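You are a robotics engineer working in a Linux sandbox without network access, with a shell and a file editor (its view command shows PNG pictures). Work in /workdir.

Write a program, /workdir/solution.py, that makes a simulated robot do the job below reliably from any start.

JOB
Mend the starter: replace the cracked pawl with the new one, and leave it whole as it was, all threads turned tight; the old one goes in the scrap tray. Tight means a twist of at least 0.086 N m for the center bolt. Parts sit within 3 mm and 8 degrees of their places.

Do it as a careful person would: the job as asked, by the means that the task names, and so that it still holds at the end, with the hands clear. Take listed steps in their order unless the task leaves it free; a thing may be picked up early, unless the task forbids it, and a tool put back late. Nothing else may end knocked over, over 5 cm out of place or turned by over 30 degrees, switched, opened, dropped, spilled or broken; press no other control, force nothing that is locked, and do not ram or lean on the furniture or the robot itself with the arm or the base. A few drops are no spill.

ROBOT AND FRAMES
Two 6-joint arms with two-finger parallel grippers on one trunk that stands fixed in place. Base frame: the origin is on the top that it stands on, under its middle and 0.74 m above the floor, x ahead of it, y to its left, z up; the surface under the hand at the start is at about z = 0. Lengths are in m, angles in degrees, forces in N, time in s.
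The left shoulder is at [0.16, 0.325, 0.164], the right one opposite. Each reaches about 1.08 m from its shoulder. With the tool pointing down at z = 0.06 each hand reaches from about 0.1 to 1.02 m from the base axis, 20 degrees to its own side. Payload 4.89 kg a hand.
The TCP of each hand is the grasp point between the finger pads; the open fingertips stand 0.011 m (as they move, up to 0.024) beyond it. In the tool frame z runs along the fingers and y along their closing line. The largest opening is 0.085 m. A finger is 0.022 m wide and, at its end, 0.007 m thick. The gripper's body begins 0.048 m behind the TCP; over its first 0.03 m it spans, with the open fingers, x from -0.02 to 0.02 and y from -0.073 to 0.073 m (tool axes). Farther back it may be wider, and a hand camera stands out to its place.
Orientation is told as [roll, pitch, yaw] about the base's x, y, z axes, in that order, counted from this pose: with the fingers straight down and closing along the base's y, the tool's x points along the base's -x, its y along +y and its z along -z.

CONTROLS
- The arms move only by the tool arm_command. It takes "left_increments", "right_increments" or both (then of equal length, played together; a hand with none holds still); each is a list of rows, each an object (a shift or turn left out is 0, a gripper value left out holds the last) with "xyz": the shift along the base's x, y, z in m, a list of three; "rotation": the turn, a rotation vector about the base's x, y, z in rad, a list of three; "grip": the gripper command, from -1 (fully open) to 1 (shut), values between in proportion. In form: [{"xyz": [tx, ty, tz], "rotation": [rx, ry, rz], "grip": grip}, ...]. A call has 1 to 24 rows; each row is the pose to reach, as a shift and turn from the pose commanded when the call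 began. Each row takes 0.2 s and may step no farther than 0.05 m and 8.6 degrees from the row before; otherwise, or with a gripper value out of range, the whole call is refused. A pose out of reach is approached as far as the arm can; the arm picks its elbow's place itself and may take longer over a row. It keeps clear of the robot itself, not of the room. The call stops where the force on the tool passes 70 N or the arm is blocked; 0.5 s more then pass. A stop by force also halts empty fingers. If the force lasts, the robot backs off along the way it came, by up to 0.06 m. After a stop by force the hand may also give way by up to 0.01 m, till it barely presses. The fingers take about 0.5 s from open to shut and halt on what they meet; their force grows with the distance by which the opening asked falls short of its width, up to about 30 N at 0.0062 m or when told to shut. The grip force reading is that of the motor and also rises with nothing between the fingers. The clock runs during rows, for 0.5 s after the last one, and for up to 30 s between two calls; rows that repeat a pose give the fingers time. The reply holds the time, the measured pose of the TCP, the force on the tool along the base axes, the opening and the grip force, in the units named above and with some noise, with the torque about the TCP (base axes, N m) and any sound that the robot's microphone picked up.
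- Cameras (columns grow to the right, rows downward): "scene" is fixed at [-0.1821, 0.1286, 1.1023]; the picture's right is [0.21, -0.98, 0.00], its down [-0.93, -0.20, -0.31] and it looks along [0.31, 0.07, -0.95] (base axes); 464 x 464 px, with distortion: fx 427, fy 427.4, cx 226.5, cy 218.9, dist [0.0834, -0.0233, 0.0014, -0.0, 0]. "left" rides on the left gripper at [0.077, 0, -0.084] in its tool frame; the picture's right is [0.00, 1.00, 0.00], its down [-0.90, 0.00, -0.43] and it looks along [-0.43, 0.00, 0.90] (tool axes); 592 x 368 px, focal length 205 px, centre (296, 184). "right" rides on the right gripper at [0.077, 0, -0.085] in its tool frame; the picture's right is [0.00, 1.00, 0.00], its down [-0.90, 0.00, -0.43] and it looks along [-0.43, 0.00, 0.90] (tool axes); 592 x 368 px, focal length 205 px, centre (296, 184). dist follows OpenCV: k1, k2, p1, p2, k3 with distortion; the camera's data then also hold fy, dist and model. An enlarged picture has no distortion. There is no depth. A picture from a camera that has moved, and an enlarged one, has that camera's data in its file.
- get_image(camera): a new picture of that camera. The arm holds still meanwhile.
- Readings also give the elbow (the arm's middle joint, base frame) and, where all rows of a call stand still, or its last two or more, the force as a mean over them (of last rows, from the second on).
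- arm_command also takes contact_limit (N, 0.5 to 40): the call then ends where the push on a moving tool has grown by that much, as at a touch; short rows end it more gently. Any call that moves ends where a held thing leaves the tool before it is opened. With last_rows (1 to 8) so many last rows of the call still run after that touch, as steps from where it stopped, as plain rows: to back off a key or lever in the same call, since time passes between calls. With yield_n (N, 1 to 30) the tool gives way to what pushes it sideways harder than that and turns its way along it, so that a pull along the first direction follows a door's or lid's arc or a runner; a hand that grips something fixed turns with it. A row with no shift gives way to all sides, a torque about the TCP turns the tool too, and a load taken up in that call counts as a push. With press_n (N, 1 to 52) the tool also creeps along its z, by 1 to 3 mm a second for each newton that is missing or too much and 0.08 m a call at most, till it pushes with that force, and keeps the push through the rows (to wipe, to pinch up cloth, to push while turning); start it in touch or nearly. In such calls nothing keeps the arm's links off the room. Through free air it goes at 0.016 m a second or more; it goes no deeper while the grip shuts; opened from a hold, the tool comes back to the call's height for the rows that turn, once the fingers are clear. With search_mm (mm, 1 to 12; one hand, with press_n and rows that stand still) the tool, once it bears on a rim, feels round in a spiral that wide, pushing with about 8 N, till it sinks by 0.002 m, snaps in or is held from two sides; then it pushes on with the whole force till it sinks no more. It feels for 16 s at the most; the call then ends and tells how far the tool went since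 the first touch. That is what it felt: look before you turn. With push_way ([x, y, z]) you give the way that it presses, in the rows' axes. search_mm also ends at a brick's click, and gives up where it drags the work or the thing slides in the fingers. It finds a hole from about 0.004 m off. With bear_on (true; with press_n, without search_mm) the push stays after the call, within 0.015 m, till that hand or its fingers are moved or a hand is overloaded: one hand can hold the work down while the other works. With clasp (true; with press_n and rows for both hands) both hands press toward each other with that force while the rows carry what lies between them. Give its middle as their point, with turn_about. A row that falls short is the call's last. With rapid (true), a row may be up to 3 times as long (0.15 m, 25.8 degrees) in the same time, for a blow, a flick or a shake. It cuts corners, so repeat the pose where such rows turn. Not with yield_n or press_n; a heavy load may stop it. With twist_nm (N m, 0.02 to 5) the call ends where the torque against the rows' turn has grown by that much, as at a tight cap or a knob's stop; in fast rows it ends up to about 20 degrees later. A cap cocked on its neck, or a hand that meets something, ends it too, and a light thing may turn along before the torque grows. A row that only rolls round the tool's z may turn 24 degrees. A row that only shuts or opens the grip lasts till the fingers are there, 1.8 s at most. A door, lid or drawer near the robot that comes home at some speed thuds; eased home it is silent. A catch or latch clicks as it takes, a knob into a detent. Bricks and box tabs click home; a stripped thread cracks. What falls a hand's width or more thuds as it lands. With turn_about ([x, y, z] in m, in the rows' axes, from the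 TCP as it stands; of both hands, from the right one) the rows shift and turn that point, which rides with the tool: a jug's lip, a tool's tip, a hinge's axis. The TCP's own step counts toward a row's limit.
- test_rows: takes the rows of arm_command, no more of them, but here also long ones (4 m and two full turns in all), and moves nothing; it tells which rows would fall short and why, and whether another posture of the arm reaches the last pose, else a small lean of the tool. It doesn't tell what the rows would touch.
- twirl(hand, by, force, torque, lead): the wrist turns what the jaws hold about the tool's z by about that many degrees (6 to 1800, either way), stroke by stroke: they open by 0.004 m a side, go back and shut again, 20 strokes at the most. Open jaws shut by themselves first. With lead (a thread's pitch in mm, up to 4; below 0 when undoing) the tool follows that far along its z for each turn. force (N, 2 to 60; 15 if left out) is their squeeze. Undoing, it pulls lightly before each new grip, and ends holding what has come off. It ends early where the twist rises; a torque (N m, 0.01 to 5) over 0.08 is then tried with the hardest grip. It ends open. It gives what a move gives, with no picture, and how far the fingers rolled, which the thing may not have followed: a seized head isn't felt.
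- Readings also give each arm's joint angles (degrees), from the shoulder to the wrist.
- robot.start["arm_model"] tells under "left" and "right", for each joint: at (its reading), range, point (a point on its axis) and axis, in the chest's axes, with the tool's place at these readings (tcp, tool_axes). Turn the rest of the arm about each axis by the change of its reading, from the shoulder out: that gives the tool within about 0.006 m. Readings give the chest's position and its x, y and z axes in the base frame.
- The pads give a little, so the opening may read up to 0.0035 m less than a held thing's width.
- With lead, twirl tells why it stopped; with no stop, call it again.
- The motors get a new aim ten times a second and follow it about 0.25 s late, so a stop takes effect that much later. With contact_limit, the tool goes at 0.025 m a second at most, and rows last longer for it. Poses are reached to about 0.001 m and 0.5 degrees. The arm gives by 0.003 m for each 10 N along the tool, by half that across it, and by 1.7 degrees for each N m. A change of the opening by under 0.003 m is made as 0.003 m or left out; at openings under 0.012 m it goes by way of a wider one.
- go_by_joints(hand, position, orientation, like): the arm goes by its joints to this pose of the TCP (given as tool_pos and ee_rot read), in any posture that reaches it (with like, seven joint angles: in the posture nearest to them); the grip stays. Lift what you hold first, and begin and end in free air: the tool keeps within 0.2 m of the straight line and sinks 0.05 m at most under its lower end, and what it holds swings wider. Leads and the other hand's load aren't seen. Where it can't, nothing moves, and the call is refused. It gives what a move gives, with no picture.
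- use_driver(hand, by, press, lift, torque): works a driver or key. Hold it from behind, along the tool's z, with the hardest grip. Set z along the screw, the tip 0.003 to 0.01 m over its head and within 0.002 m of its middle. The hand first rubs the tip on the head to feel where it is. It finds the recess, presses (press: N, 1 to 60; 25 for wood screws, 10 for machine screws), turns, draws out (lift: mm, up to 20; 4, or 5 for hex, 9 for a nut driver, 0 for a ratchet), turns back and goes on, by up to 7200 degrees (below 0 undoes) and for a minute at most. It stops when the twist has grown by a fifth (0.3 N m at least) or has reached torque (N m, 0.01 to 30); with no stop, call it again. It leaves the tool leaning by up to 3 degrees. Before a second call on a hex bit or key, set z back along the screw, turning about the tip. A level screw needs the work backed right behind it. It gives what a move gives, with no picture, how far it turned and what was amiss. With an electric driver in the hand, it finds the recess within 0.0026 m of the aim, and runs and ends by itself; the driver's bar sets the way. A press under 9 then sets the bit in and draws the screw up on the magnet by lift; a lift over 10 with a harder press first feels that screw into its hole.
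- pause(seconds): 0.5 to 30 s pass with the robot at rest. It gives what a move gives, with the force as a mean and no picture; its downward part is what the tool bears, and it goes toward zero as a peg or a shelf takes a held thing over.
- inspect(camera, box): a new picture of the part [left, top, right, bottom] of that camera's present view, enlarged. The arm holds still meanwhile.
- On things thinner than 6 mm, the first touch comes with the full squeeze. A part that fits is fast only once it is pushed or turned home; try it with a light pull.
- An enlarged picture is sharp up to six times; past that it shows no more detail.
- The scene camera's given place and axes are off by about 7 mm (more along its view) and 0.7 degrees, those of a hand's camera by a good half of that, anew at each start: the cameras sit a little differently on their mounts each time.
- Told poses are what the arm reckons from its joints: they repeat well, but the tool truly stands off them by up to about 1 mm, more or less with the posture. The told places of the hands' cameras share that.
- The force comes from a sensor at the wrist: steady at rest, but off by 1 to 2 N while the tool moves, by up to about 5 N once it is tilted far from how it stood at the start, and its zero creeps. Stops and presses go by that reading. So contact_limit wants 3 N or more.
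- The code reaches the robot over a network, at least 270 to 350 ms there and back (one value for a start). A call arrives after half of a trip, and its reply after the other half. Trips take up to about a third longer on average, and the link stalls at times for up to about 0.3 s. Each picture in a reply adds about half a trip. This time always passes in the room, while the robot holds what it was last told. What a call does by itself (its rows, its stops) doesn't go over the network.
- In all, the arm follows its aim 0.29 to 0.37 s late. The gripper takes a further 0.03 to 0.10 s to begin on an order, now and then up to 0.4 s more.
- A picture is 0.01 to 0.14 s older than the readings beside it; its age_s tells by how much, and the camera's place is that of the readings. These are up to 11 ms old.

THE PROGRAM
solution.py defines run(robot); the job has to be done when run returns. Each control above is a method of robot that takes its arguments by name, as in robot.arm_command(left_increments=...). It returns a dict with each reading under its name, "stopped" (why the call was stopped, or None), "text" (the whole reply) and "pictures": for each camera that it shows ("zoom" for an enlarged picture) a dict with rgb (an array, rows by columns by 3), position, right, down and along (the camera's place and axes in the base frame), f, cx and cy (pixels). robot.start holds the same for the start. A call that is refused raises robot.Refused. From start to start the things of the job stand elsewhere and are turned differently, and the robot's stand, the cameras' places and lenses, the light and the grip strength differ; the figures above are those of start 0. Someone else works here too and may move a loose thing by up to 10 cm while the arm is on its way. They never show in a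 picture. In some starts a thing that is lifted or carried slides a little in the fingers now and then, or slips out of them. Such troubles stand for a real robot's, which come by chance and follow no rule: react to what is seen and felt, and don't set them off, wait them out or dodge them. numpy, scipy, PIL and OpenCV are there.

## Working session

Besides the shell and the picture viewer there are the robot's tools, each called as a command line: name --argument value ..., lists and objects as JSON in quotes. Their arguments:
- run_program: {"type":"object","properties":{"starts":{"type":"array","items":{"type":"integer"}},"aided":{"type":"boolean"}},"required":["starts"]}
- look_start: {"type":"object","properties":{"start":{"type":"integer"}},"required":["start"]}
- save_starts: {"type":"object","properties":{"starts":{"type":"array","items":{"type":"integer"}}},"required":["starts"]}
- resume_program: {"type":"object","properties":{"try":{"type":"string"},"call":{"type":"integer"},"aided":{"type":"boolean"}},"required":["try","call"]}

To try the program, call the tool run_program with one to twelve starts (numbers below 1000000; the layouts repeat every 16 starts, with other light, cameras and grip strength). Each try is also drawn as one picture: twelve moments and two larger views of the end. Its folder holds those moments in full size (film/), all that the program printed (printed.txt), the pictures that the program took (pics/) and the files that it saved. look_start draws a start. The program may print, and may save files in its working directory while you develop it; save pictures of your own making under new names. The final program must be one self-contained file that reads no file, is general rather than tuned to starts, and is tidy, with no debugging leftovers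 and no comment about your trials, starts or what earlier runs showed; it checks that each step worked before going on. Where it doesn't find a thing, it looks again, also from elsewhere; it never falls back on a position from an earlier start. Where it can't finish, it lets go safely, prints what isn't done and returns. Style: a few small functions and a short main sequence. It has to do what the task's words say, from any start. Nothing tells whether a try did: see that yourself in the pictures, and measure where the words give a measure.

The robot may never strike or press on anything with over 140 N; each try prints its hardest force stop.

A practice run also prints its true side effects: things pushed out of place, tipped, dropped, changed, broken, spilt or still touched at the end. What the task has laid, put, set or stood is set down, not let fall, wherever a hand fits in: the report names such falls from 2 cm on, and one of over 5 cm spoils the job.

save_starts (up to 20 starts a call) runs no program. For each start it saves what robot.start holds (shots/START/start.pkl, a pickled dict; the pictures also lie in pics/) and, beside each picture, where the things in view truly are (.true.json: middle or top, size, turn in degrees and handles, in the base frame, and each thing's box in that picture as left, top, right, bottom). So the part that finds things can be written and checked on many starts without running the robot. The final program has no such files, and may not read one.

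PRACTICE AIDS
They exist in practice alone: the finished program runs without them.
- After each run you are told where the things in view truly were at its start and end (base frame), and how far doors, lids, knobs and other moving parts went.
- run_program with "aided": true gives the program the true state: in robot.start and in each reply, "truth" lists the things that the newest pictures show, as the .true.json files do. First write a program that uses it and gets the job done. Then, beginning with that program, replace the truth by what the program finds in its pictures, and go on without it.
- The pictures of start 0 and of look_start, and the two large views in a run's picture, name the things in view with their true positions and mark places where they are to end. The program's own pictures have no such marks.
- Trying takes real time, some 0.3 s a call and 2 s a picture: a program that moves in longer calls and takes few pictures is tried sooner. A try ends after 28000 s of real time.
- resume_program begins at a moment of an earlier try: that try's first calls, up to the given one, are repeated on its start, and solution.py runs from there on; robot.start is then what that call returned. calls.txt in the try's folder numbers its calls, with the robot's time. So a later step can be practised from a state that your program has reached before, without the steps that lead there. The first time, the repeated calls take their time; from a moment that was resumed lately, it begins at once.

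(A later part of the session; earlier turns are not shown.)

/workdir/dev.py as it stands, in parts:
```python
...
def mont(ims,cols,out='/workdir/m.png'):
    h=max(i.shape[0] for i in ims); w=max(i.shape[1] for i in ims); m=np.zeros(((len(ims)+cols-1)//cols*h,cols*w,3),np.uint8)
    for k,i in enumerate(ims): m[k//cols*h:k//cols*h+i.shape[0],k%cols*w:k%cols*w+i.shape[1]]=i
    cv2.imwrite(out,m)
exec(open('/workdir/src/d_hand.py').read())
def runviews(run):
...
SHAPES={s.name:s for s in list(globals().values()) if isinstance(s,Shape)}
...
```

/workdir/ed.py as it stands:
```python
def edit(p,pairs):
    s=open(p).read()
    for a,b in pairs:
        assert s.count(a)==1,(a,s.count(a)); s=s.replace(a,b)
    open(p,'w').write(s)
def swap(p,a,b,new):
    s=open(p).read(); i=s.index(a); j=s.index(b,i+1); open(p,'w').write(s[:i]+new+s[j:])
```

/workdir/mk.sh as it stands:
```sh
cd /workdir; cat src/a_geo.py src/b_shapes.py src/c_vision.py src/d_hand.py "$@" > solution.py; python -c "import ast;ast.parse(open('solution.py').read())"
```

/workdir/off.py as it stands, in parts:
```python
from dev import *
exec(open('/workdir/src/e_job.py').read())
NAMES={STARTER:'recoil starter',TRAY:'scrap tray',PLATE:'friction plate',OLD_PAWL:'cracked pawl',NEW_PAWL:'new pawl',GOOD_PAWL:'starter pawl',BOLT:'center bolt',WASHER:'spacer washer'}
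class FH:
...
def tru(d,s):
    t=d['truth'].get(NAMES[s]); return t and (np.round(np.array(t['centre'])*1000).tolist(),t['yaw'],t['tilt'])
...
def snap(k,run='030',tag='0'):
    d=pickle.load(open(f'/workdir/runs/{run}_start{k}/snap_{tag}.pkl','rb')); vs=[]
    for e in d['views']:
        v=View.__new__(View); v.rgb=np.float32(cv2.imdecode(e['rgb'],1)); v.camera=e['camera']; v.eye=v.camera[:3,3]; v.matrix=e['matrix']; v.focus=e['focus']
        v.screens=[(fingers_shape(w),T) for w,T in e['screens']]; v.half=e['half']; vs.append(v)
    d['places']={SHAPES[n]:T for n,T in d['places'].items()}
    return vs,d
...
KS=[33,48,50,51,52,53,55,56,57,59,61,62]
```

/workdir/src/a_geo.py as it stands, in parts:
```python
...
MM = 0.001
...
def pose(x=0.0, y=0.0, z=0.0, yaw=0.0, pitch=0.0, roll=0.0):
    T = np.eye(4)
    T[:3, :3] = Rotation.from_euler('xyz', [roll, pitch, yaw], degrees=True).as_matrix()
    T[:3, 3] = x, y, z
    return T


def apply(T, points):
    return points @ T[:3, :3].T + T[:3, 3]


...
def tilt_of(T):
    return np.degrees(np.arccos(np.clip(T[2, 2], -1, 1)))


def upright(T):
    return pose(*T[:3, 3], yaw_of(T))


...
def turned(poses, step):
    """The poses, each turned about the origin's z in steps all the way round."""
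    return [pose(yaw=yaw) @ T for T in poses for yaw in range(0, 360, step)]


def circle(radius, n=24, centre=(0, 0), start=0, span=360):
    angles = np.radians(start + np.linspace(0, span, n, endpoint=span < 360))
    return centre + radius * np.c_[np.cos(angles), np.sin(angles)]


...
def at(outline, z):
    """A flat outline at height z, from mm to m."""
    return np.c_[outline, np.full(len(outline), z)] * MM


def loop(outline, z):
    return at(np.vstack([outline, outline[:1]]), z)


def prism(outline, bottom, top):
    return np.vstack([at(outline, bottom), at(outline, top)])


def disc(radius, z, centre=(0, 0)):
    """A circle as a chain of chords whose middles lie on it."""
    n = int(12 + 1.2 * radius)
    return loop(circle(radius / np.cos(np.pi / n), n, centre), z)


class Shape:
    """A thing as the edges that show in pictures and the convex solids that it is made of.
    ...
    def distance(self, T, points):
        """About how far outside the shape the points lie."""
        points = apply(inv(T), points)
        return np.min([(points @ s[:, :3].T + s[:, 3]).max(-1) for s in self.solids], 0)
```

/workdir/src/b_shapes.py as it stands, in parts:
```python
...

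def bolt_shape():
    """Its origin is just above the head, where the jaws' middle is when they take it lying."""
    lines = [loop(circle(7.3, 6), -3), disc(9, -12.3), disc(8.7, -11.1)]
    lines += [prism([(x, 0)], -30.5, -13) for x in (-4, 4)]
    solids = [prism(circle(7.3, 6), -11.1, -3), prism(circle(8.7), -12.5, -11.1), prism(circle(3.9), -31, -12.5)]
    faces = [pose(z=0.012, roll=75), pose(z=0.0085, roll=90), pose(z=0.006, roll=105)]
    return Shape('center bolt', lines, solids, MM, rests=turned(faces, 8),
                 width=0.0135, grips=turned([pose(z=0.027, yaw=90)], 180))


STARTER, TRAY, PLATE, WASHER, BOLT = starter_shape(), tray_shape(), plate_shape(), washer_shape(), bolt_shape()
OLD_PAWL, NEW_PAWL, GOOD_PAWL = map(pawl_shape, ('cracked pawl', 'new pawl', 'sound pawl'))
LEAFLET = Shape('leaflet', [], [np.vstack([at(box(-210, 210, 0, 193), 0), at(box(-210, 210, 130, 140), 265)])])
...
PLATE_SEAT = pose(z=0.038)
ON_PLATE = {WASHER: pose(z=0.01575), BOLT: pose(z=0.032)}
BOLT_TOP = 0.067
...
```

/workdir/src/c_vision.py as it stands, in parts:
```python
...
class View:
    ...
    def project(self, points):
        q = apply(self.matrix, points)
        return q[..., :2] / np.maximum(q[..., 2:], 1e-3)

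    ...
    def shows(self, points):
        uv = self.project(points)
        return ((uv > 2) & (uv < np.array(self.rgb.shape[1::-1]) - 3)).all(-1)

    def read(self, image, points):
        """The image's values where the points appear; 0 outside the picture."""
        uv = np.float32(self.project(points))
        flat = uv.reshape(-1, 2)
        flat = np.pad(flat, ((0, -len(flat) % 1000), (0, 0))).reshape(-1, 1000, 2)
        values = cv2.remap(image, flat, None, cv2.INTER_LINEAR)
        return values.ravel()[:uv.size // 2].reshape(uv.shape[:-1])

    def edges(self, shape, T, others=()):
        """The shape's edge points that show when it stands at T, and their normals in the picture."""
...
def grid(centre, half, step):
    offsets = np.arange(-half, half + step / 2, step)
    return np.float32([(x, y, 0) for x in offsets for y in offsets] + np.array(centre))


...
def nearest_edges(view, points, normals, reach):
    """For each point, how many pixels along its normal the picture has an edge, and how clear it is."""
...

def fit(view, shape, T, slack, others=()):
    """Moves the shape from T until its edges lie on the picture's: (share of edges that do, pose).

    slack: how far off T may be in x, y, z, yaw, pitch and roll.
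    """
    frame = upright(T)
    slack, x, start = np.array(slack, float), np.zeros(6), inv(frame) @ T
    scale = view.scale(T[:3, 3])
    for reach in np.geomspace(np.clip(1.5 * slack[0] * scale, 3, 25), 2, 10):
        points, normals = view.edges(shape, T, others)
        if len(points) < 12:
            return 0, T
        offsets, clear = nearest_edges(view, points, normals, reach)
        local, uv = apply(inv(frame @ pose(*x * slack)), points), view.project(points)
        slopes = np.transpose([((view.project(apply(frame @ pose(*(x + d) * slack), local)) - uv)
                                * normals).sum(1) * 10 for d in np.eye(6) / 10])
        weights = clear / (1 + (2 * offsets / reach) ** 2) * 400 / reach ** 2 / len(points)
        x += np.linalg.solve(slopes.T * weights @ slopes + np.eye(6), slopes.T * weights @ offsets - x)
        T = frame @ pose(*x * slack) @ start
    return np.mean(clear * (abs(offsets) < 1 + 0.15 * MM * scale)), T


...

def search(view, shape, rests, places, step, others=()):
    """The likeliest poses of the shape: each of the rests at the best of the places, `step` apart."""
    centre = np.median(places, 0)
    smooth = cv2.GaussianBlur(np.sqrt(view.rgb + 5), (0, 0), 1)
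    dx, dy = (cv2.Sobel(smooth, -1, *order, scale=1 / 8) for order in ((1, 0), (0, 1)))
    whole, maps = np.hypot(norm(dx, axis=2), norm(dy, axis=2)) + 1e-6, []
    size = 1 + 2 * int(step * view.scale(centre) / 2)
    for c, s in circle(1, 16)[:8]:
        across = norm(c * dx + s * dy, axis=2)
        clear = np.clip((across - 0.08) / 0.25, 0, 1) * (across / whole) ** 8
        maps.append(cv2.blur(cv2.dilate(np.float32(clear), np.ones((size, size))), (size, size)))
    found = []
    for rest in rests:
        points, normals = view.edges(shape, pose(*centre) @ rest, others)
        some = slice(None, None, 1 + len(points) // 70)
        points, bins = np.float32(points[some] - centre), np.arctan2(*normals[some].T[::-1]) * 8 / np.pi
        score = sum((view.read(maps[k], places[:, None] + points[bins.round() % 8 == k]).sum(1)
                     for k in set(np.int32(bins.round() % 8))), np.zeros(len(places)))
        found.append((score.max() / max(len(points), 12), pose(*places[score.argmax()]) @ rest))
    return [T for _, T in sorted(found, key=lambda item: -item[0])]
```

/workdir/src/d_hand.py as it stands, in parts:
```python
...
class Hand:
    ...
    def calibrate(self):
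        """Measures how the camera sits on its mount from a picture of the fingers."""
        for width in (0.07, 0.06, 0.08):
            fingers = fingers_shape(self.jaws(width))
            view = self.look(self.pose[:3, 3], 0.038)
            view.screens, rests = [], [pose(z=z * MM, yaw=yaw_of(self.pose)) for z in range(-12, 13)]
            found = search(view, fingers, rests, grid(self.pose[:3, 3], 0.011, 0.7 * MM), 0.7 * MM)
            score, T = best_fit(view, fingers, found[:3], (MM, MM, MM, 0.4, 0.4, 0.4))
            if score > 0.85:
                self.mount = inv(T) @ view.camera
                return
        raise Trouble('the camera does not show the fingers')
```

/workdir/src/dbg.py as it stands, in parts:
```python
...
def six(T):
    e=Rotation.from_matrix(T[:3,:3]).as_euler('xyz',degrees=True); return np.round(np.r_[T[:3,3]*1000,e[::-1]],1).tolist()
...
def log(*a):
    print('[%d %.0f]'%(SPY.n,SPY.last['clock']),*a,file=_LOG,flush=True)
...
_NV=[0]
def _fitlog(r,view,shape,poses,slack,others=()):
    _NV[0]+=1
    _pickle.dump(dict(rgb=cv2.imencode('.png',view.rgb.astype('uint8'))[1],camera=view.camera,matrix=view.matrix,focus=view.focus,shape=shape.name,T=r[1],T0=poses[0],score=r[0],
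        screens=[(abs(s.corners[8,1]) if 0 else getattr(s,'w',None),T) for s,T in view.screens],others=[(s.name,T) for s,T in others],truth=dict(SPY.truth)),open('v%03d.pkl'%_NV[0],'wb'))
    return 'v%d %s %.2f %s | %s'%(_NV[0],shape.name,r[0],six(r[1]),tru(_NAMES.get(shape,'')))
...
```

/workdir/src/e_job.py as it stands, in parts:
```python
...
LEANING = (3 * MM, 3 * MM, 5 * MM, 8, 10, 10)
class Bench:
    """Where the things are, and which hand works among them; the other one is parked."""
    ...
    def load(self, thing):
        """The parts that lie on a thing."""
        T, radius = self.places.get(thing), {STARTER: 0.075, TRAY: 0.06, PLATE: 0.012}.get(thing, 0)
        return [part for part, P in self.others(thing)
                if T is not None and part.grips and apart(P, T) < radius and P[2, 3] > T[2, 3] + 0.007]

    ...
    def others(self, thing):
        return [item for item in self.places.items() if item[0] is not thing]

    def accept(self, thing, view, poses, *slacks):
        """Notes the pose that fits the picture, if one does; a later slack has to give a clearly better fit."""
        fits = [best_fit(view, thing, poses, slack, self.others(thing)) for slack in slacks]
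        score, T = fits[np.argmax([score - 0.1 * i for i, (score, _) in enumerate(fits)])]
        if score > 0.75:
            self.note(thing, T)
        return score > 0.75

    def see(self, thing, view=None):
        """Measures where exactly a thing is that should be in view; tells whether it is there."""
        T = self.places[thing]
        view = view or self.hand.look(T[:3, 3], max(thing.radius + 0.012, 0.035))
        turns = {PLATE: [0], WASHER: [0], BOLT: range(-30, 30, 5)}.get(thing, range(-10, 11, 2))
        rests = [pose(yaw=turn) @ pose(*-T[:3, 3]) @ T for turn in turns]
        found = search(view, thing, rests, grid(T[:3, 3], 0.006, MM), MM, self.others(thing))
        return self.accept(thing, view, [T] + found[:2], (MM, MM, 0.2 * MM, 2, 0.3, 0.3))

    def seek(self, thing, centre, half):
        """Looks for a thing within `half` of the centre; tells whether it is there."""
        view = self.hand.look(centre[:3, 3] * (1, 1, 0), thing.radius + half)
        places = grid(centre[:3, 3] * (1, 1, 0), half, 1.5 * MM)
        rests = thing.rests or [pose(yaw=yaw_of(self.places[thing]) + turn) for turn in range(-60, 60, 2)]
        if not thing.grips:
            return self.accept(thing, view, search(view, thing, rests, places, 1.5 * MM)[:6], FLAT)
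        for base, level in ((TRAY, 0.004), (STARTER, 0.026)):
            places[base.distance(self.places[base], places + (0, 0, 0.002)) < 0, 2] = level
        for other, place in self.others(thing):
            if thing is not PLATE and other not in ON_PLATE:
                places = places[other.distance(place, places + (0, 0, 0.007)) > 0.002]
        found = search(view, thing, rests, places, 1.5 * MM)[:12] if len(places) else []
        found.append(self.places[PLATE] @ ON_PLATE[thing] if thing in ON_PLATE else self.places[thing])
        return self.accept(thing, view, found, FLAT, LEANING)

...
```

View /workdir/m.png

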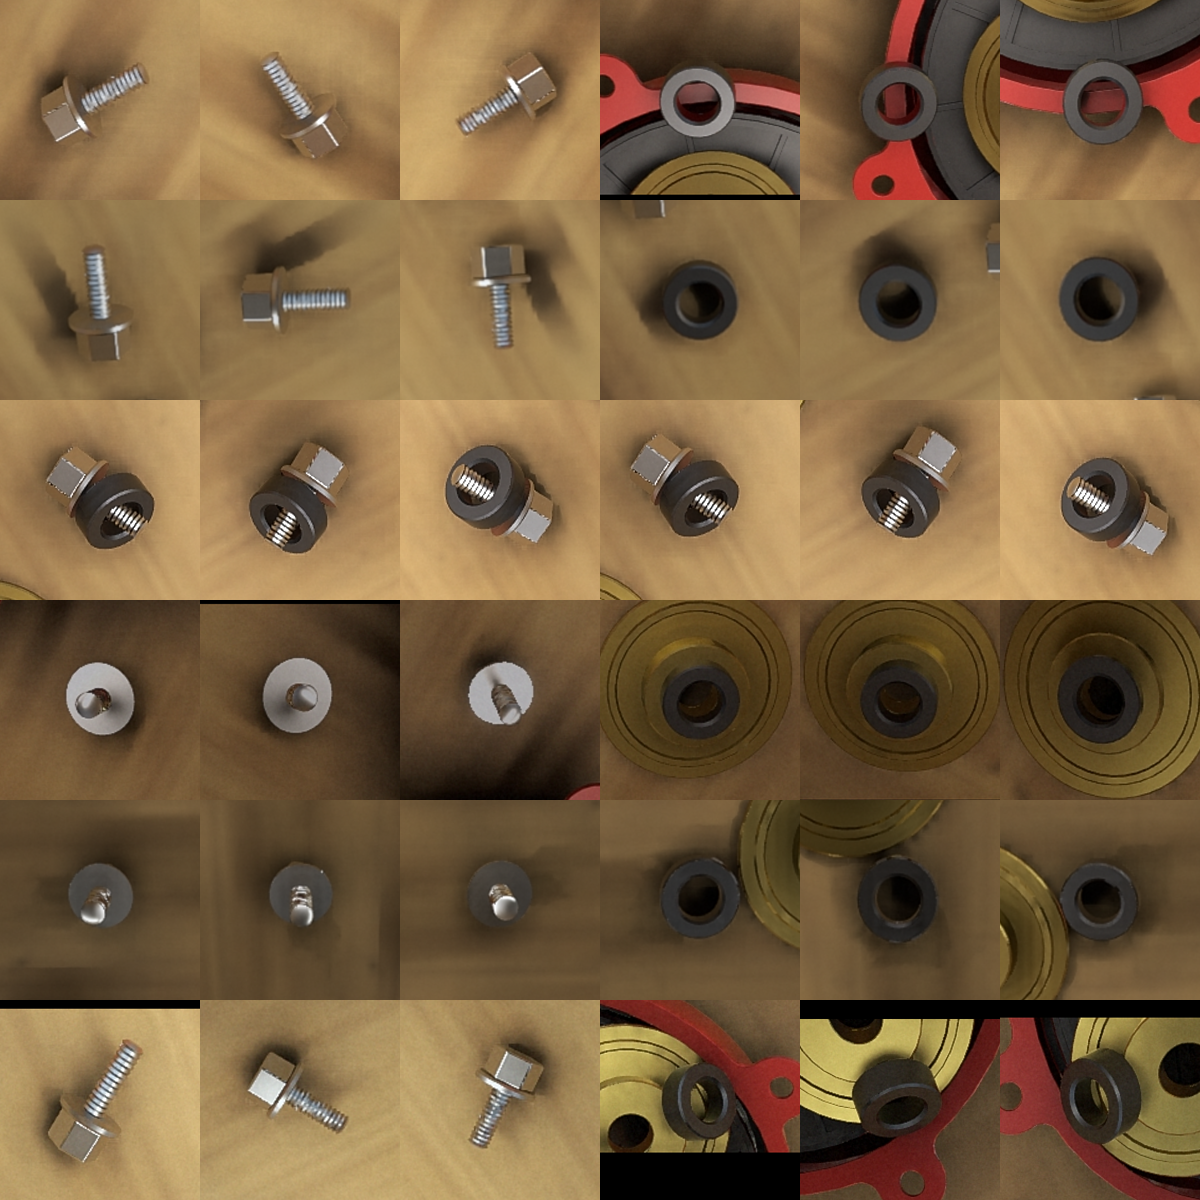

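```bash
cd /workdir && cp -r src src_v2 && python - <<'E'
from ed import *
swap('src/b_shapes.py','def bolt_shape','STARTER, TRAY, PLATE','''def bolt_shape():
    """Its origin is in the middle of the flange, which is where the jaws take it."""
    head = circle(7.3, 6)
    lines = [loop(head, 8.8), disc(9, -0.5), disc(8.7, 0.7), disc(2.7, -19.2)]
    lines += [prism([corner], 1.5, 8.5) for corner in head] + [prism([(x, 0)], -18.5, -1.5) for x in (-3, 3)]
    solids = [prism(head, 0.7, 8.8), prism(circle(8.7), -0.7, 0.7), prism(circle(2.7), -19.2, -0.7)]
    slanted = pose(yaw=90) @ pose(0.0035, 0, 0.0062, pitch=-35) @ pose(z=0.024)
    return Shape('center bolt', lines, solids, MM, rests=turned([pose(z=0.009, roll=roll) for roll in (80, 105, 180)], 8),
                 width=0.018, grips=turned([pose(z=0.027, yaw=90)], 180) + [slanted])


''')
edit('src/b_shapes.py',[("BOLT: pose(z=0.032)}","BOLT: pose(z=0.0202)}")])
E
cat > t14.py <<'E'
from off import *
import sys
from multiprocessing import Pool
def one(k):
    vs,d=snap(k); out=[]
    b=Bench.__new__(Bench); b.places={s:T for s,T in d['places'].items() if s not in (PLATE,WASHER,BOLT)}; b.mishaps=[]
    b.places.update({WASHER:pose(z=-1),BOLT:pose(z=-1),PLATE:pose(z=-1)})
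    # starter and plate from the first view
    tp=d['truth']['friction plate']['centre']
    b.hand=FH(vs[1]); s=b.see(STARTER) ; best=None
    for v in vs:
        b.hand=FH(v); b.places[PLATE]=pose(z=-1)
        if b.seek(PLATE,pose(*tp[:2]),0.02) and (best is None or max(LAST[-2:])>best[0]): best=(max(LAST[-2:]),b.places[PLATE])
    if best: b.places[PLATE]=best[1]
    out.append('%d plate %s %s | W %s | B %s'%(k,best and (best[0],six(best[1]).round().tolist()),tru(d,PLATE),tru(d,WASHER),tru(d,BOLT)))
    pickle.dump({s.name:T for s,T in b.places.items()},open(f'pl{k}.pkl','wb'))
    return out
with Pool(4) as p:
    for o in p.imap(one,KS): print('\n'.join(o))
E
nproc; time python t14.py
```

```text
2
33 plate (1.0, [162.0, 201.0, 33.0, -76.0, 0.0, 15.0]) ([160.0, 197.0, 47.0], -75.0, 34) | W ([183.0, 163.0, 34.0], 168.0, 180) | B ([188.0, 108.0, 10.0], -55.0, 105)
48 plate (0.98, [212.0, 144.0, 33.0, 76.0, -0.0, 15.0]) ([213.0, 143.0, 39.0], -101.0, 12) | W ([220.0, 138.0, 47.0], -105.0, 12) | B ([217.0, 140.0, 48.0], -73.0, 12)
50 plate (1.0, [87.0, -165.0, 33.0, 120.0, 0.0, 15.0]) ([90.0, -164.0, 42.0], 89.0, 23) | W ([170.0, -153.0, 4.0], -114.0, 0) | B ([177.0, -112.0, 10.0], 155.0, 105)
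51 plate (1.0, [159.0, -121.0, -0.0, 1.0, -0.0, -0.0]) ([159.0, -121.0, 6.0], 59.0, 0) | W ([218.0, -97.0, 10.0], 98.0, 135) | B ([216.0, -92.0, 10.0], 49.0, 104)
52 plate (1.0, [181.0, 108.0, 34.0, 79.0, -9.0, 3.0]) ([180.0, 107.0, 41.0], -123.0, 10) | W ([180.0, 106.0, 50.0], -126.0, 10) | B ([181.0, 108.0, 50.0], -93.0, 10)
53 plate (1.0, [191.0, 74.0, -0.0, 1.0, -0.0, -0.0]) ([192.0, 75.0, 6.0], -161.0, 0) | W ([191.0, 75.0, 15.0], 11.0, 0) | B ([108.0, 82.0, 14.0], 116.0, 180)
55 plate (1.0, [87.0, -171.0, 33.0, -80.0, -4.0, -20.0]) ([90.0, -169.0, 41.0], 127.0, 23) | W ([208.0, -104.0, 4.0], 120.0, 180) | B ([145.0, -134.0, 10.0], 103.0, 105)
56 plate (1.0, [134.0, 122.0, -0.0, 1.0, -0.0, -0.0]) ([134.0, 122.0, 6.0], -121.0, 0) | W ([121.0, 161.0, 4.0], 155.0, 180) | B ([111.0, 209.0, 14.0], 106.0, 180)
57 plate (1.0, [168.0, -165.0, -0.0, 2.0, 0.0, -0.0]) ([169.0, -165.0, 6.0], 145.0, 0) | W ([168.0, -165.0, 15.0], 145.0, 0) | B ([166.0, -163.0, 15.0], -156.0, 0)
59 plate (1.0, [94.0, -146.0, 26.0, -0.0, 0.0, -0.0]) ([94.0, -147.0, 36.0], 45.0, 0) | W ([99.0, -143.0, 45.0], 53.0, 0) | B ([97.0, -146.0, 45.0], -131.0, 0)
61 plate (1.0, [135.0, -164.0, -0.0, 0.0, 0.0, 0.0]) ([135.0, -164.0, 6.0], 59.0, 0) | W ([176.0, -135.0, 4.0], -138.0, 180) | B ([256.0, -18.0, 10.0], -34.0, 105)
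62 plate (0.96, [74.0, -193.0, 37.0, 118.0, -8.0, 25.0]) ([77.0, -193.0, 42.0], 80.0, 25) | W ([98.0, -196.0, 39.0], 85.0, 60) | B ([196.0, -169.0, 10.0], 147.0, 105)
real	0m28.379s
user	0m55.110s
sys	0m0.952s
```

```bash
cd /workdir && python - <<'E'
from ed import *
swap('src/c_vision.py','def fit(view','def search','''def fit(views, shape, T, slack, others=()):
    """Moves the shape from T until its edges lie on the pictures': (share of edges that do, pose).

    slack: how far off T may be in x, y, z, yaw, pitch and roll.
    """
    frame = upright(T)
    slack, x, start = np.array(slack, float), np.zeros(6), inv(frame) @ T
    scale = views[-1].scale(T[:3, 3])
    for reach in np.geomspace(np.clip(1.5 * slack[0] * scale, 3, 25), 2, 10):
        stiffness, pull, hits = np.eye(6), -x, []
        for view in views:
            points, normals = view.edges(shape, T, others)
            if len(points) < 12:
                continue
            offsets, clear = nearest_edges(view, points, normals, reach)
            local, uv = apply(inv(frame @ pose(*x * slack)), points), view.project(points)
            slopes = np.transpose([((view.project(apply(frame @ pose(*(x + d) * slack), local)) - uv)
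                                    * normals).sum(1) * 10 for d in np.eye(6) / 10])
            weighted = slopes.T * clear / (1 + (2 * offsets / reach) ** 2) * 400 / reach ** 2 / len(points)
            stiffness, pull = stiffness + weighted @ slopes, pull + weighted @ offsets
            hits += list(clear * (abs(offsets) < 1 + 0.15 * MM * scale * len(views)))
        x += np.linalg.solve(stiffness, pull)
        T = frame @ pose(*x * slack) @ start
    return sum(hits) / (len(hits) + 5 * len(views)), T


def best_fit(views, shape, poses, slack, others=()):
    return max((fit(views, shape, T, slack, others) for T in poses), key=lambda item: item[0])


''')
edit('src/d_hand.py',[("best_fit(view, fingers","best_fit([view], fingers")])
edit('src/e_job.py',[("def accept(self, thing, view, poses","def accept(self, thing, views, poses"),("best_fit(view, thing, poses","best_fit(views, thing, poses"),
("self.accept(thing, view, [T] + found","self.accept(thing, [view], [T] + found"),("self.accept(thing, view, search(","self.accept(thing, [view], search("),("self.accept(thing, view, found","self.accept(thing, [view], found")])
edit('src/dbg.py',[("def _fitlog(r,view,shape,poses,slack,others=()):\n","def _fitlog(r,views,shape,poses,slack,others=()):\n    view=views[-1]\n")])
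E
cat > t15.py <<'E'
from off import *
import sys
from multiprocessing import Pool
def one(k):
    vs,d=snap(k); out=[]
    b=Bench.__new__(Bench); b.places={SHAPES[n]:T for n,T in pickle.load(open(f'pl{k}.pkl','rb')).items()}; b.mishaps=[]
    s,T=best_fit(vs[::2],PLATE,[b.places[PLATE]],LEANING,b.others(PLATE)); s,T=best_fit(vs[::2],PLATE,[T],LEANING,b.others(PLATE))
    if s>0.75: b.places[PLATE]=T
    out.append('%d plate %.2f z%.0f t%.0f %s'%(k,s,T[2,3]*1000,tilt_of(T),tru(d,PLATE)))
    for th in (WASHER,BOLT):
        c=np.array(d['truth'][NAMES[th]]['centre']); r=[]
        for v in vs:
            b.hand=FH(v); b.places[th]=pose(z=-1); ok=b.seek(th,d['centre'],min(v.half-0.012,0.12)); T=b.places[th]
            r.append('%s%.2f'%('' if v.shows(c) else '~',max(LAST[-2:]))+(' e%.0f t%.0f'%(norm(T[:2,3]-c[:2])*1000,tilt_of(T)) if ok else ''))
        b.places[th]=pose(z=-1)
        out.append('   %s t%s: '%(th.name[-6:],tru(d,th)[2])+' | '.join(r[::2])+' || '+' | '.join(r[1::2]))
    return out
with Pool(2) as p:
    for o in p.imap(one,KS): print('\n'.join(o))
E
time python t15.py
```

```text
33 plate 0.62 z29 t3 ([160.0, 197.0, 47.0], -75.0, 34)
   washer t180: 0.88 e2 t0 | 0.94 e4 t24 | 0.95 e1 t0 || 0.95 e61 t90 | 0.95 e2 t0 | 0.96 e1 t0
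   r bolt t105: 0.78 e5 t105 | 0.73 | 0.88 e5 t105 || 0.80 e55 t180 | 0.70 | 0.79 e50 t180
48 plate 0.91 z33 t12 ([213.0, 143.0, 39.0], -101.0, 12)
   washer t12: 0.89 e29 t90 | 0.89 e19 t90 | 0.82 e24 t90 || 0.93 e31 t90 | 0.93 e47 t90 | 0.91 e69 t83
   r bolt t12: 0.96 e1 t9 | 0.82 e19 t80 | 0.81 e21 t80 || 0.93 e2 t12 | 0.96 e1 t12 | 0.90 e22 t74
50 plate 0.84 z36 t21 ([90.0, -164.0, 42.0], 89.0, 23)
   washer t0: 0.86 e0 t0 | 0.95 e3 t16 | 0.95 e0 t0 || 0.95 e83 t90 | 0.96 e0 t0 | 0.94 e0 t0
   r bolt t105: 0.77 | 0.81 e6 t97 | 0.71 || 0.85 e38 t180 | 0.78 e39 t180 | 0.94 e44 t179
51 plate 0.95 z-1 t0 ([159.0, -121.0, 6.0], 59.0, 0)
   washer t135: 0.92 e0 t45 | 0.92 e0 t45 | 0.95 e0 t44 || 0.93 e138 t90 | 0.92 e58 t90 | 0.92 e62 t90
   r bolt t104: 0.79 e6 t180 | 0.75 | 0.88 e6 t176 || 0.81 | 0.89 e5 t180 | 0.85 e7 t180
52 plate 0.95 z34 t10 ([180.0, 107.0, 41.0], -123.0, 10)
   washer t10: 0.88 e24 t90 | 0.90 e25 t90 | 0.88 e24 t90 || 0.84 e0 t10 | 0.86 e32 t90 | 0.93 e38 t84
   r bolt t10: 0.78 | 0.82 e7 t11 | 0.92 e1 t10 || 0.82 e4 t6 | 0.95 e1 t11 | 0.95 e1 t10
53 plate 0.93 z-1 t1 ([192.0, 75.0, 6.0], -161.0, 0)
   washer t0: 0.90 e0 t1 | 0.87 e0 t1 | 0.87 e58 t90 || 0.94 e25 t90 | 0.95 e0 t1 | 0.95 e0 t1
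   r bolt t180: 0.95 e1 t180 | 0.96 e1 t180 | 0.95 e1 t180 || 0.96 e1 t180 | 0.96 e1 t180 | 0.95 e1 t180
55 plate 0.62 z33 t20 ([90.0, -169.0, 41.0], 127.0, 23)
   washer t180: 0.95 e1 t0 | 0.96 e0 t0 | 0.94 e0 t0 || 0.96 e1 t0 | 0.96 e1 t0 | 0.96 e1 t0
   r bolt t105: 0.86 e4 t105 | 0.83 e5 t105 | 0.64 || 0.78 e69 t180 | 0.87 e70 t180 | 0.88 e70 t180
56 plate 0.95 z-2 t1 ([134.0, 122.0, 6.0], -121.0, 0)
   washer t180: 0.95 e0 t0 | 0.92 e1 t5 | 0.91 e0 t0 || 0.93 e1 t0 | 0.96 e1 t0 | 0.86 e114 t90
   r bolt t180: 0.93 e0 t180 | 0.95 e0 t180 | 0.93 e1 t180 || 0.94 e0 t180 | 0.92 e1 t180 | 0.84 e48 t180
57 plate 0.96 z-1 t1 ([169.0, -165.0, 6.0], 145.0, 0)
   washer t0: 0.90 e21 t90 | 0.92 e22 t90 | 0.86 e23 t90 || 0.94 e21 t90 | 0.94 e85 t90 | 0.96 e68 t90
   r bolt t0: 0.71 | 0.75 e5 t1 | 0.70 || 0.84 e14 t180 | 0.85 e4 t1 | 0.85 e123 t80
59 plate 0.95 z28 t1 ([94.0, -147.0, 36.0], 45.0, 0)
   washer t0: 0.81 e23 t90 | 0.90 e26 t90 | 0.88 e41 t90 || 0.94 e50 t90 | 0.93 e56 t90 | 0.93 e45 t90
   r bolt t0: 0.93 e1 t13 | 0.92 e1 t2 | 0.87 e3 t2 || 0.89 e2 t1 | 0.91 e1 t1 | 0.91 e2 t1
61 plate 0.55 z-4 t5 ([135.0, -164.0, 6.0], 59.0, 0)
   washer t180: ~0.91 e1 t3 | 0.80 e2 t11 | ~0.75 || 0.94 e1 t0 | 0.96 e1 t0 | 0.96 e1 t0
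   r bolt t105: ~0.83 | 0.83 e5 t105 | ~0.78 e11 t180 || 0.81 e136 t180 | 0.80 e140 t180 | 0.73
62 plate 0.88 z37 t23 ([77.0, -193.0, 42.0], 80.0, 25)
   washer t60: 0.89 e2 t35 | 0.87 e1 t65 | 0.89 e1 t65 || 0.93 e50 t90 | 0.94 e51 t90 | 0.93 e35 t90
   r bolt t105: 0.79 e105 t180 | 0.87 e5 t105 | 0.87 e10 t180 || 0.88 e103 t180 | 0.84 e9 t180 | 0.83 e105 t180
real	6m27.811s
user	12m24.878s
sys	0m3.282s
```

```bash
cd /workdir && cat > t16.py <<'E'
from off import *
from multiprocessing import Pool
def one(k):
    vs,d=snap(k); out=[]
    pl={SHAPES[n]:T for n,T in pickle.load(open(f'pl{k}.pkl','rb')).items()}
    S=pl[STARTER]; oth=[(s,T) for s,T in pl.items() if s is not STARTER]
    r=[]
    for v in vs[1::2]:
        s,T=fit([v],STARTER,S,(1.5*MM,1.5*MM,1.5*MM,2,.3,.3),oth); r.append('%.2f %s'%(s,np.round((T-S)[:3,3]*1000,1)))
    return '%d '%k+' | '.join(r)+' eyes '+str([np.round(v.eye*1000).astype(int).tolist() for v in vs[::2]])
with Pool(2) as p:
    for o in p.imap(one,KS): print(o)
E
time python t16.py
```

```text
33 0.96 [-0.1  0.1 -0.2] | 0.94 [ 0.  -0.2  0.2] | 0.93 [ 0.3 -0.1 -0.2] eyes [[206, 97, 212], [148, 115, 211], [165, 174, 211]]
48 0.99 [-0.1  0.1 -0.1] | 0.99 [-0.   0.  -0.1] | 0.98 [ 0.3 -0.1  0.1] eyes [[247, 122, 202], [202, 110, 201], [190, 156, 202]]
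50 0.96 [-0.2 -0.1 -0.3] | 0.95 [-0.  -0.2  0.2] | 0.94 [-0.3  0.2 -0.4] eyes [[195, -99, 210], [140, -111, 210], [151, -167, 210]]
51 0.97 [-0.2 -0.2 -0.3] | 0.97 [-0.2 -0.5 -0.5] | 0.96 [-0.  -0.4  0. ] eyes [[237, -61, 211], [183, -76, 211], [198, -129, 211]]
52 0.98 [-0.   0.  -0.1] | 0.99 [-0.2  0.  -0.2] | 0.99 [-0.3  0.2  0. ] eyes [[217, 91, 208], [163, 70, 208], [145, 124, 209]]
53 0.97 [-0.  -0.  -0.2] | 0.99 [-0.2  0.   0.6] | 0.98 [-0.3 -0.3  0.3] eyes [[131, 114, 209], [115, 60, 209], [169, 43, 209]]
55 0.96 [-0.3 -0.2 -0.4] | 0.95 [-0.5 -0.1  0.1] | 0.96 [-0.5 -0.1 -0. ] eyes [[200, -82, 218], [140, -95, 218], [153, -156, 218]]
56 0.97 [0.  0.1 0.1] | 0.87 [ 0.2 -0.3  0.2] | 0.97 [-0.6  0.1  0. ] eyes [[160, 182, 211], [113, 142, 212], [73, 188, 211]]
57 0.98 [-0.   0.  -0.1] | 0.97 [ 0.1  0.1 -0.3] | 0.97 [ 0.4  0.1 -0.6] eyes [[145, -203, 214], [129, -143, 214], [188, -125, 214]]
59 0.96 [0. 0. 0.] | 0.96 [ 0.6  0.1 -0.4] | 0.96 [ 0.6 -0.2 -0.3] eyes [[61, -124, 212], [119, -107, 212], [136, -164, 211]]
61 0.94 [-0.3 -0.3 -0.3] | 0.95 [-0.8 -0.4 -0.3] | 0.00 [0. 0. 0.] eyes [[233, -44, 206], [184, -59, 207], [198, -109, 207]]
62 0.97 [-0.2 -0.1 -0.2] | 0.97 [-0.1 -0.1 -0.3] | 0.97 [ 0.1 -0.1 -0.5] eyes [[167, -146, 208], [110, -163, 207], [127, -220, 207]]
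real	0m2.252s
user	0m3.067s
sys	0m0.172s
```

```bash
cd /workdir && cat > t17.py <<'E'
from off import *
from multiprocessing import Pool
import sys
def guesses(self, thing, view, centre, half, n=8):
    places = grid(centre[:3, 3] * (1, 1, 0), half, 1.5 * MM)
    for base, level in ((TRAY, 0.004), (STARTER, 0.028)):
        places[base.distance(self.places[base], places + (0, 0, 0.002)) < 0, 2] = level
    for other, place in self.others(thing):
        if thing is not PLATE and other not in ON_PLATE:
            places = places[other.distance(place, places + (0, 0, 0.007)) > 0.002]
    return search(view, thing, thing.rests, places, 1.5 * MM)[:n]
def one(k):
    vs,d=snap(k); out=[]
    b=Bench.__new__(Bench); b.places={SHAPES[n]:T for n,T in pickle.load(open(f'pl{k}.pkl','rb')).items()}; b.mishaps=[]
    b.places[PLATE]=pose(z=-1)
    for th in (PLATE,WASHER,BOLT):
        c=np.array(d['truth'][NAMES[th]]['centre']); r=[]; keep=None
        for views in (vs[::2],vs[1::2]):
            t=time.process_time()
            found=sum((guesses(b,th,v,d['centre'],min(v.half-0.012,0.12)) for v in views),[])
            if th in ON_PLATE: found.append(b.places[PLATE]@ON_PLATE[th])
            fits=sorted((fit(views,th,T,LEANING,b.others(th)) for T in found),key=lambda a:-a[0])
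            good=[f for f in fits if norm(f[1][:2,3]-c[:2])<0.009]; bad=[f for f in fits if norm(f[1][:2,3]-c[:2])>=0.009]
            r.append('%s true %s false %s %.0fs'%(''.join('+' if v.shows(c) else '-' for v in views),' '.join('%.2f z%.0f t%.0f'%(s,T[2,3]*1000,tilt_of(T)) for s,T in good[:1]),' '.join('%.2f z%.0f t%.0f'%(s,T[2,3]*1000,tilt_of(T)) for s,T in bad[:1]),time.process_time()-t))
            if good and (keep is None or good[0][0]>keep[0]): keep=good[0]
        if th is PLATE and keep: b.places[th]=keep[1]
        out.append('%d %s z%.0f t%s: '%(k,th.name[-5:],c[2]*1000,tru(d,th)[2])+' || '.join(r))
    return out
with Pool(2) as p:
    for o in p.imap(one,KS): print('\n'.join(o))
E
time python t17.py
```

```text
33 plate z47 t34: -+- true 0.55 z26 t2 false 0.56 z33 t17 3s || +++ true 0.93 z43 t34 false 0.74 z36 t9 5s
33 asher z34 t180: +++ true 0.95 z34 t11 false 0.76 z34 t94 6s || +++ true 0.93 z34 t4 false 0.90 z23 t104 20s
33  bolt z10 t105: +++ true 0.88 z8 t101 false 0.72 z34 t178 8s || +++ true  false 0.83 z31 t176 28s
48 plate z39 t12: +++ true 0.92 z33 t12 false  3s || +++ true 0.94 z33 t11 false  5s
48 asher z47 t12: +++ true 0.58 z48 t10 false 0.86 z33 t93 5s || +++ true 0.74 z50 t5 false 0.91 z24 t92 20s
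48  bolt z48 t12: +++ true 0.97 z53 t12 false 0.76 z28 t115 7s || +++ true 0.96 z53 t11 false 0.79 z36 t63 27s
50 plate z42 t23: --- true  false 0.28 z6 t29 3s || +++ true 0.94 z37 t24 false 0.71 z30 t3 5s
50 asher z4 t0: +++ true 0.93 z4 t5 false 0.32 z56 t4 6s || +++ true 0.95 z3 t6 false 0.92 z24 t102 20s
50  bolt z10 t105: +++ true 0.82 z8 t105 false 0.72 z5 t170 8s || +++ true  false 0.87 z4 t175 29s
51 plate z6 t0: +++ true 0.86 z-2 t9 false  3s || +++ true 0.96 z-1 t3 false  5s
51 asher z10 t135: +++ true 0.95 z10 t45 false 0.88 z-5 t104 6s || +++ true 0.94 z10 t43 false 0.91 z28 t95 20s
51  bolt z10 t104: +++ true 0.83 z10 t176 false 0.44 z19 t19 8s || +++ true 0.90 z12 t176 false 0.51 z16 t24 29s
52 plate z41 t10: +++ true 0.95 z34 t10 false  3s || +++ true 0.94 z35 t11 false  5s
52 asher z50 t10: +++ true 0.84 z51 t11 false 0.89 z23 t97 5s || +++ true 0.85 z52 t9 false 0.91 z22 t90 20s
52  bolt z50 t10: +++ true 0.79 z55 t6 false 0.80 z35 t103 7s || +++ true 0.90 z58 t6 false 0.77 z25 t90 27s
53 plate z6 t0: +++ true 0.94 z-1 t1 false  3s || +++ true 0.92 z-2 t5 false  5s
53 asher z15 t0: +++ true 0.94 z15 t3 false 0.87 z-6 t103 6s || +++ true 0.94 z14 t7 false 0.93 z10 t82 21s
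53  bolt z14 t180: +++ true 0.96 z9 t179 false 0.65 z19 t13 8s || +++ true 0.96 z9 t179 false 0.78 z17 t23 28s
55 plate z41 t23: --- true  false 0.33 z1 t16 3s || +++ true 0.95 z35 t23 false 0.67 z34 t19 5s
55 asher z4 t180: +++ true 0.96 z3 t5 false 0.00 z50 t23 6s || +++ true 0.96 z2 t6 false 0.89 z40 t72 20s
55  bolt z10 t105: +++ true 0.92 z8 t108 false 0.74 z5 t173 8s || +++ true  false 0.88 z-1 t170 26s
56 plate z6 t0: +-+ true 0.57 z4 t23 false 0.50 z4 t14 3s || +++ true 0.95 z-1 t1 false  5s
56 asher z4 t180: +++ true 0.95 z3 t7 false 0.88 z2 t104 6s || +++ true 0.93 z3 t5 false 0.86 z6 t99 20s
56  bolt z14 t180: +++ true 0.95 z8 t179 false 0.36 z20 t8 8s || +++ true 0.93 z7 t177 false 0.85 z-1 t174 26s
57 plate z6 t0: +++ true 0.96 z-1 t1 false  3s || +++ true 0.96 z-2 t2 false  5s
57 asher z15 t0: +++ true 0.89 z15 t6 false 0.88 z-5 t95 6s || +++ true 0.88 z15 t2 false 0.91 z23 t94 19s
57  bolt z15 t0: +++ true 0.83 z24 t8 false 0.79 z13 t173 8s || +++ true 0.86 z19 t19 false 0.84 z-3 t98 26s
59 plate z36 t0: +++ true 0.95 z29 t0 false 0.59 z2 t1 3s || +++ true 0.96 z29 t4 false 0.73 z-0 t5 5s
59 asher z45 t0: +++ true 0.71 z52 t7 false 0.87 z23 t101 5s || +++ true 0.77 z54 t8 false 0.90 z23 t90 19s
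59  bolt z45 t0: +++ true 0.97 z49 t2 false 0.44 z9 t89 7s || +++ true 0.94 z50 t3 false 0.77 z19 t54 25s
61 plate z6 t0: --- true  false 0.27 z8 t29 3s || ++- true 0.86 z-3 t4 false 0.67 z11 t4 5s
61 asher z4 t180: -+- true 0.92 z1 t9 false 0.71 z7 t66 5s || +++ true 0.96 z0 t12 false 0.59 z4 t100 20s
61  bolt z10 t105: -+- true 0.88 z7 t109 false 0.77 z-0 t170 8s || +++ true  false 0.85 z2 t169 27s
62 plate z42 t25: +-+ true  false 0.60 z31 t14 3s || +++ true 0.93 z38 t25 false 0.65 z34 t15 5s
62 asher z39 t60: +++ true 0.91 z39 t65 false 0.81 z7 t72 6s || +++ true  false 0.92 z22 t98 20s
62  bolt z10 t105: +++ true 0.92 z7 t108 false 0.82 z5 t176 8s || +++ true  false 0.86 z39 t165 26s
real	6m55.814s
user	13m34.317s
sys	0m3.501s
```

```bash
cd /workdir && cat > t18.py <<'E'
from off import *
ims=[]
for k in [33,50,51,53,55,56,61,62]:
    vs,d=snap(k)
    for v in (vs[2],vs[1]):
        bench = grid((0.1, 0, 0), 0.2, 0.008)
        u, w = v.project(bench[v.shows(bench)]).astype(int).T
        wood = np.median(v.rgb[w, u][v.rgb[w, u, 0] > 1.3 * v.rgb[w, u, 2] + 40], 0)
        r,g,b=np.log((v.rgb + 8) / (wood + 8)).transpose(2, 0, 1)
        m=np.clip((b-r-0.15)/0.3,0,1)
        im=np.uint8(np.dstack([m*255]*3)*0.6+v.rgb[...,::-1]*0.4)
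        ims.append(cv2.resize(im,None,fx=0.6,fy=0.6,interpolation=cv2.INTER_AREA))
mont(ims,4)
E
python t18.py
```

```text
(no output)
```

View /workdir/m.png

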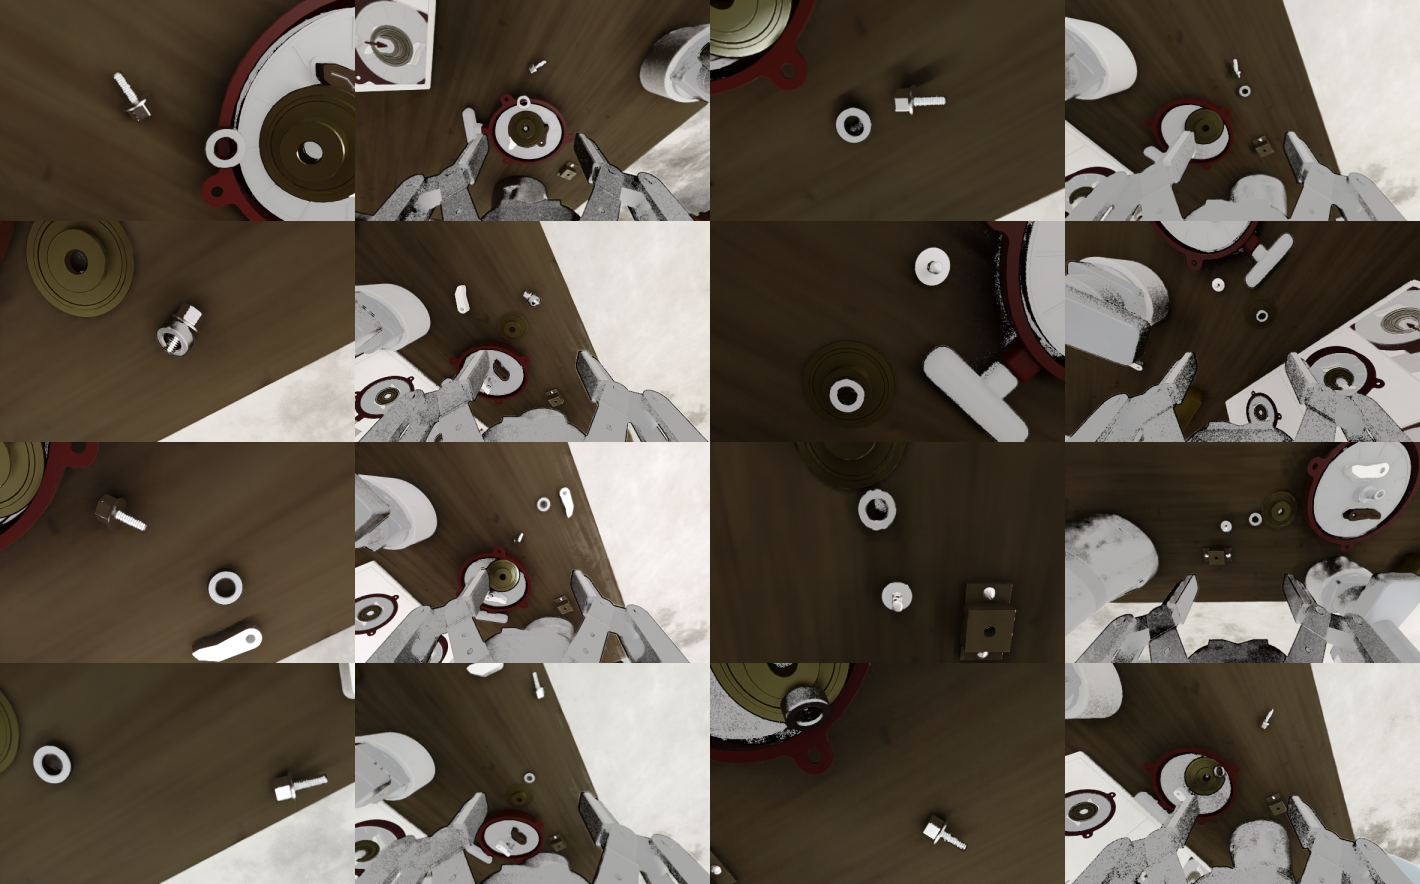

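```bash
cd /workdir && cat > t19.py <<'E'
from off import *
for k in KS:
    vs,d=snap(k); o=[]
    for v in vs[1::2]:
        bench = grid((0.1, 0, 0), 0.2, 0.008)
        u, w = v.project(bench[v.shows(bench)]).astype(int).T
        wood = np.median(v.rgb[w, u][v.rgb[w, u, 0] > 1.3 * v.rgb[w, u, 2] + 40], 0)
        m=np.log((v.rgb[...,0]+8)/(v.rgb[...,2]+8))
        c=np.array(d['truth']['spacer washer']['centre'])
        o.append('wood %.2f washer %.2f'%(np.log((wood[0]+8)/(wood[2]+8)),np.median(v.read(m,c+at(circle(8.4),2)))))
    print(k,o)
E
python t19.py; ls runs | tail -40 | tr '\n' ' '
```

```text
33 ['wood 0.60 washer 0.05', 'wood 0.67 washer 0.12', 'wood 0.67 washer 0.09']
48 ['wood 0.67 washer 0.18', 'wood 0.67 washer 0.20', 'wood 0.67 washer 0.29']
50 ['wood 0.65 washer 0.13', 'wood 0.60 washer 0.09', 'wood 0.63 washer 0.07']
51 ['wood 0.68 washer 0.32', 'wood 0.64 washer 0.30', 'wood 0.76 washer 0.19']
52 ['wood 0.61 washer 0.12', 'wood 0.61 washer 0.09', 'wood 0.66 washer 0.06']
53 ['wood 0.75 washer 0.23', 'wood 0.74 washer 0.24', 'wood 0.70 washer 0.21']
55 ['wood 0.62 washer -0.03', 'wood 0.56 washer -0.02', 'wood 0.63 washer -0.01']
56 ['wood 0.65 washer 0.05', 'wood 0.64 washer 0.17', 'wood 0.66 washer 0.11']
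57 ['wood 0.69 washer 0.18', 'wood 0.66 washer 0.20', 'wood 0.72 washer 0.18']
59 ['wood 0.50 washer 0.02', 'wood 0.56 washer 0.03', 'wood 0.57 washer 0.05']
61 ['wood 0.59 washer 0.07', 'wood 0.55 washer -0.05', 'wood 0.64 washer -0.05']
62 ['wood 0.61 washer 0.34', 'wood 0.59 washer 0.50', 'wood 0.58 washer 0.43']
024_start3 025_start3 025_start4 026_start0 026_start1 026_start10 026_start12 026_start15 026_start2 026_start5 026_start7 027_start10 027_start15 028_start33 028_start34 028_start35 028_start37 028_start38 028_start40 028_start41 028_start42 028_start44 028_start45 028_start46 028_start47 029_start33 029_start35 029_start42 030_start33 030_start48 030_start50 030_start51 030_start52 030_start53 030_start55 030_start56 030_start57 030_start59 030_start61 030_start62 
```

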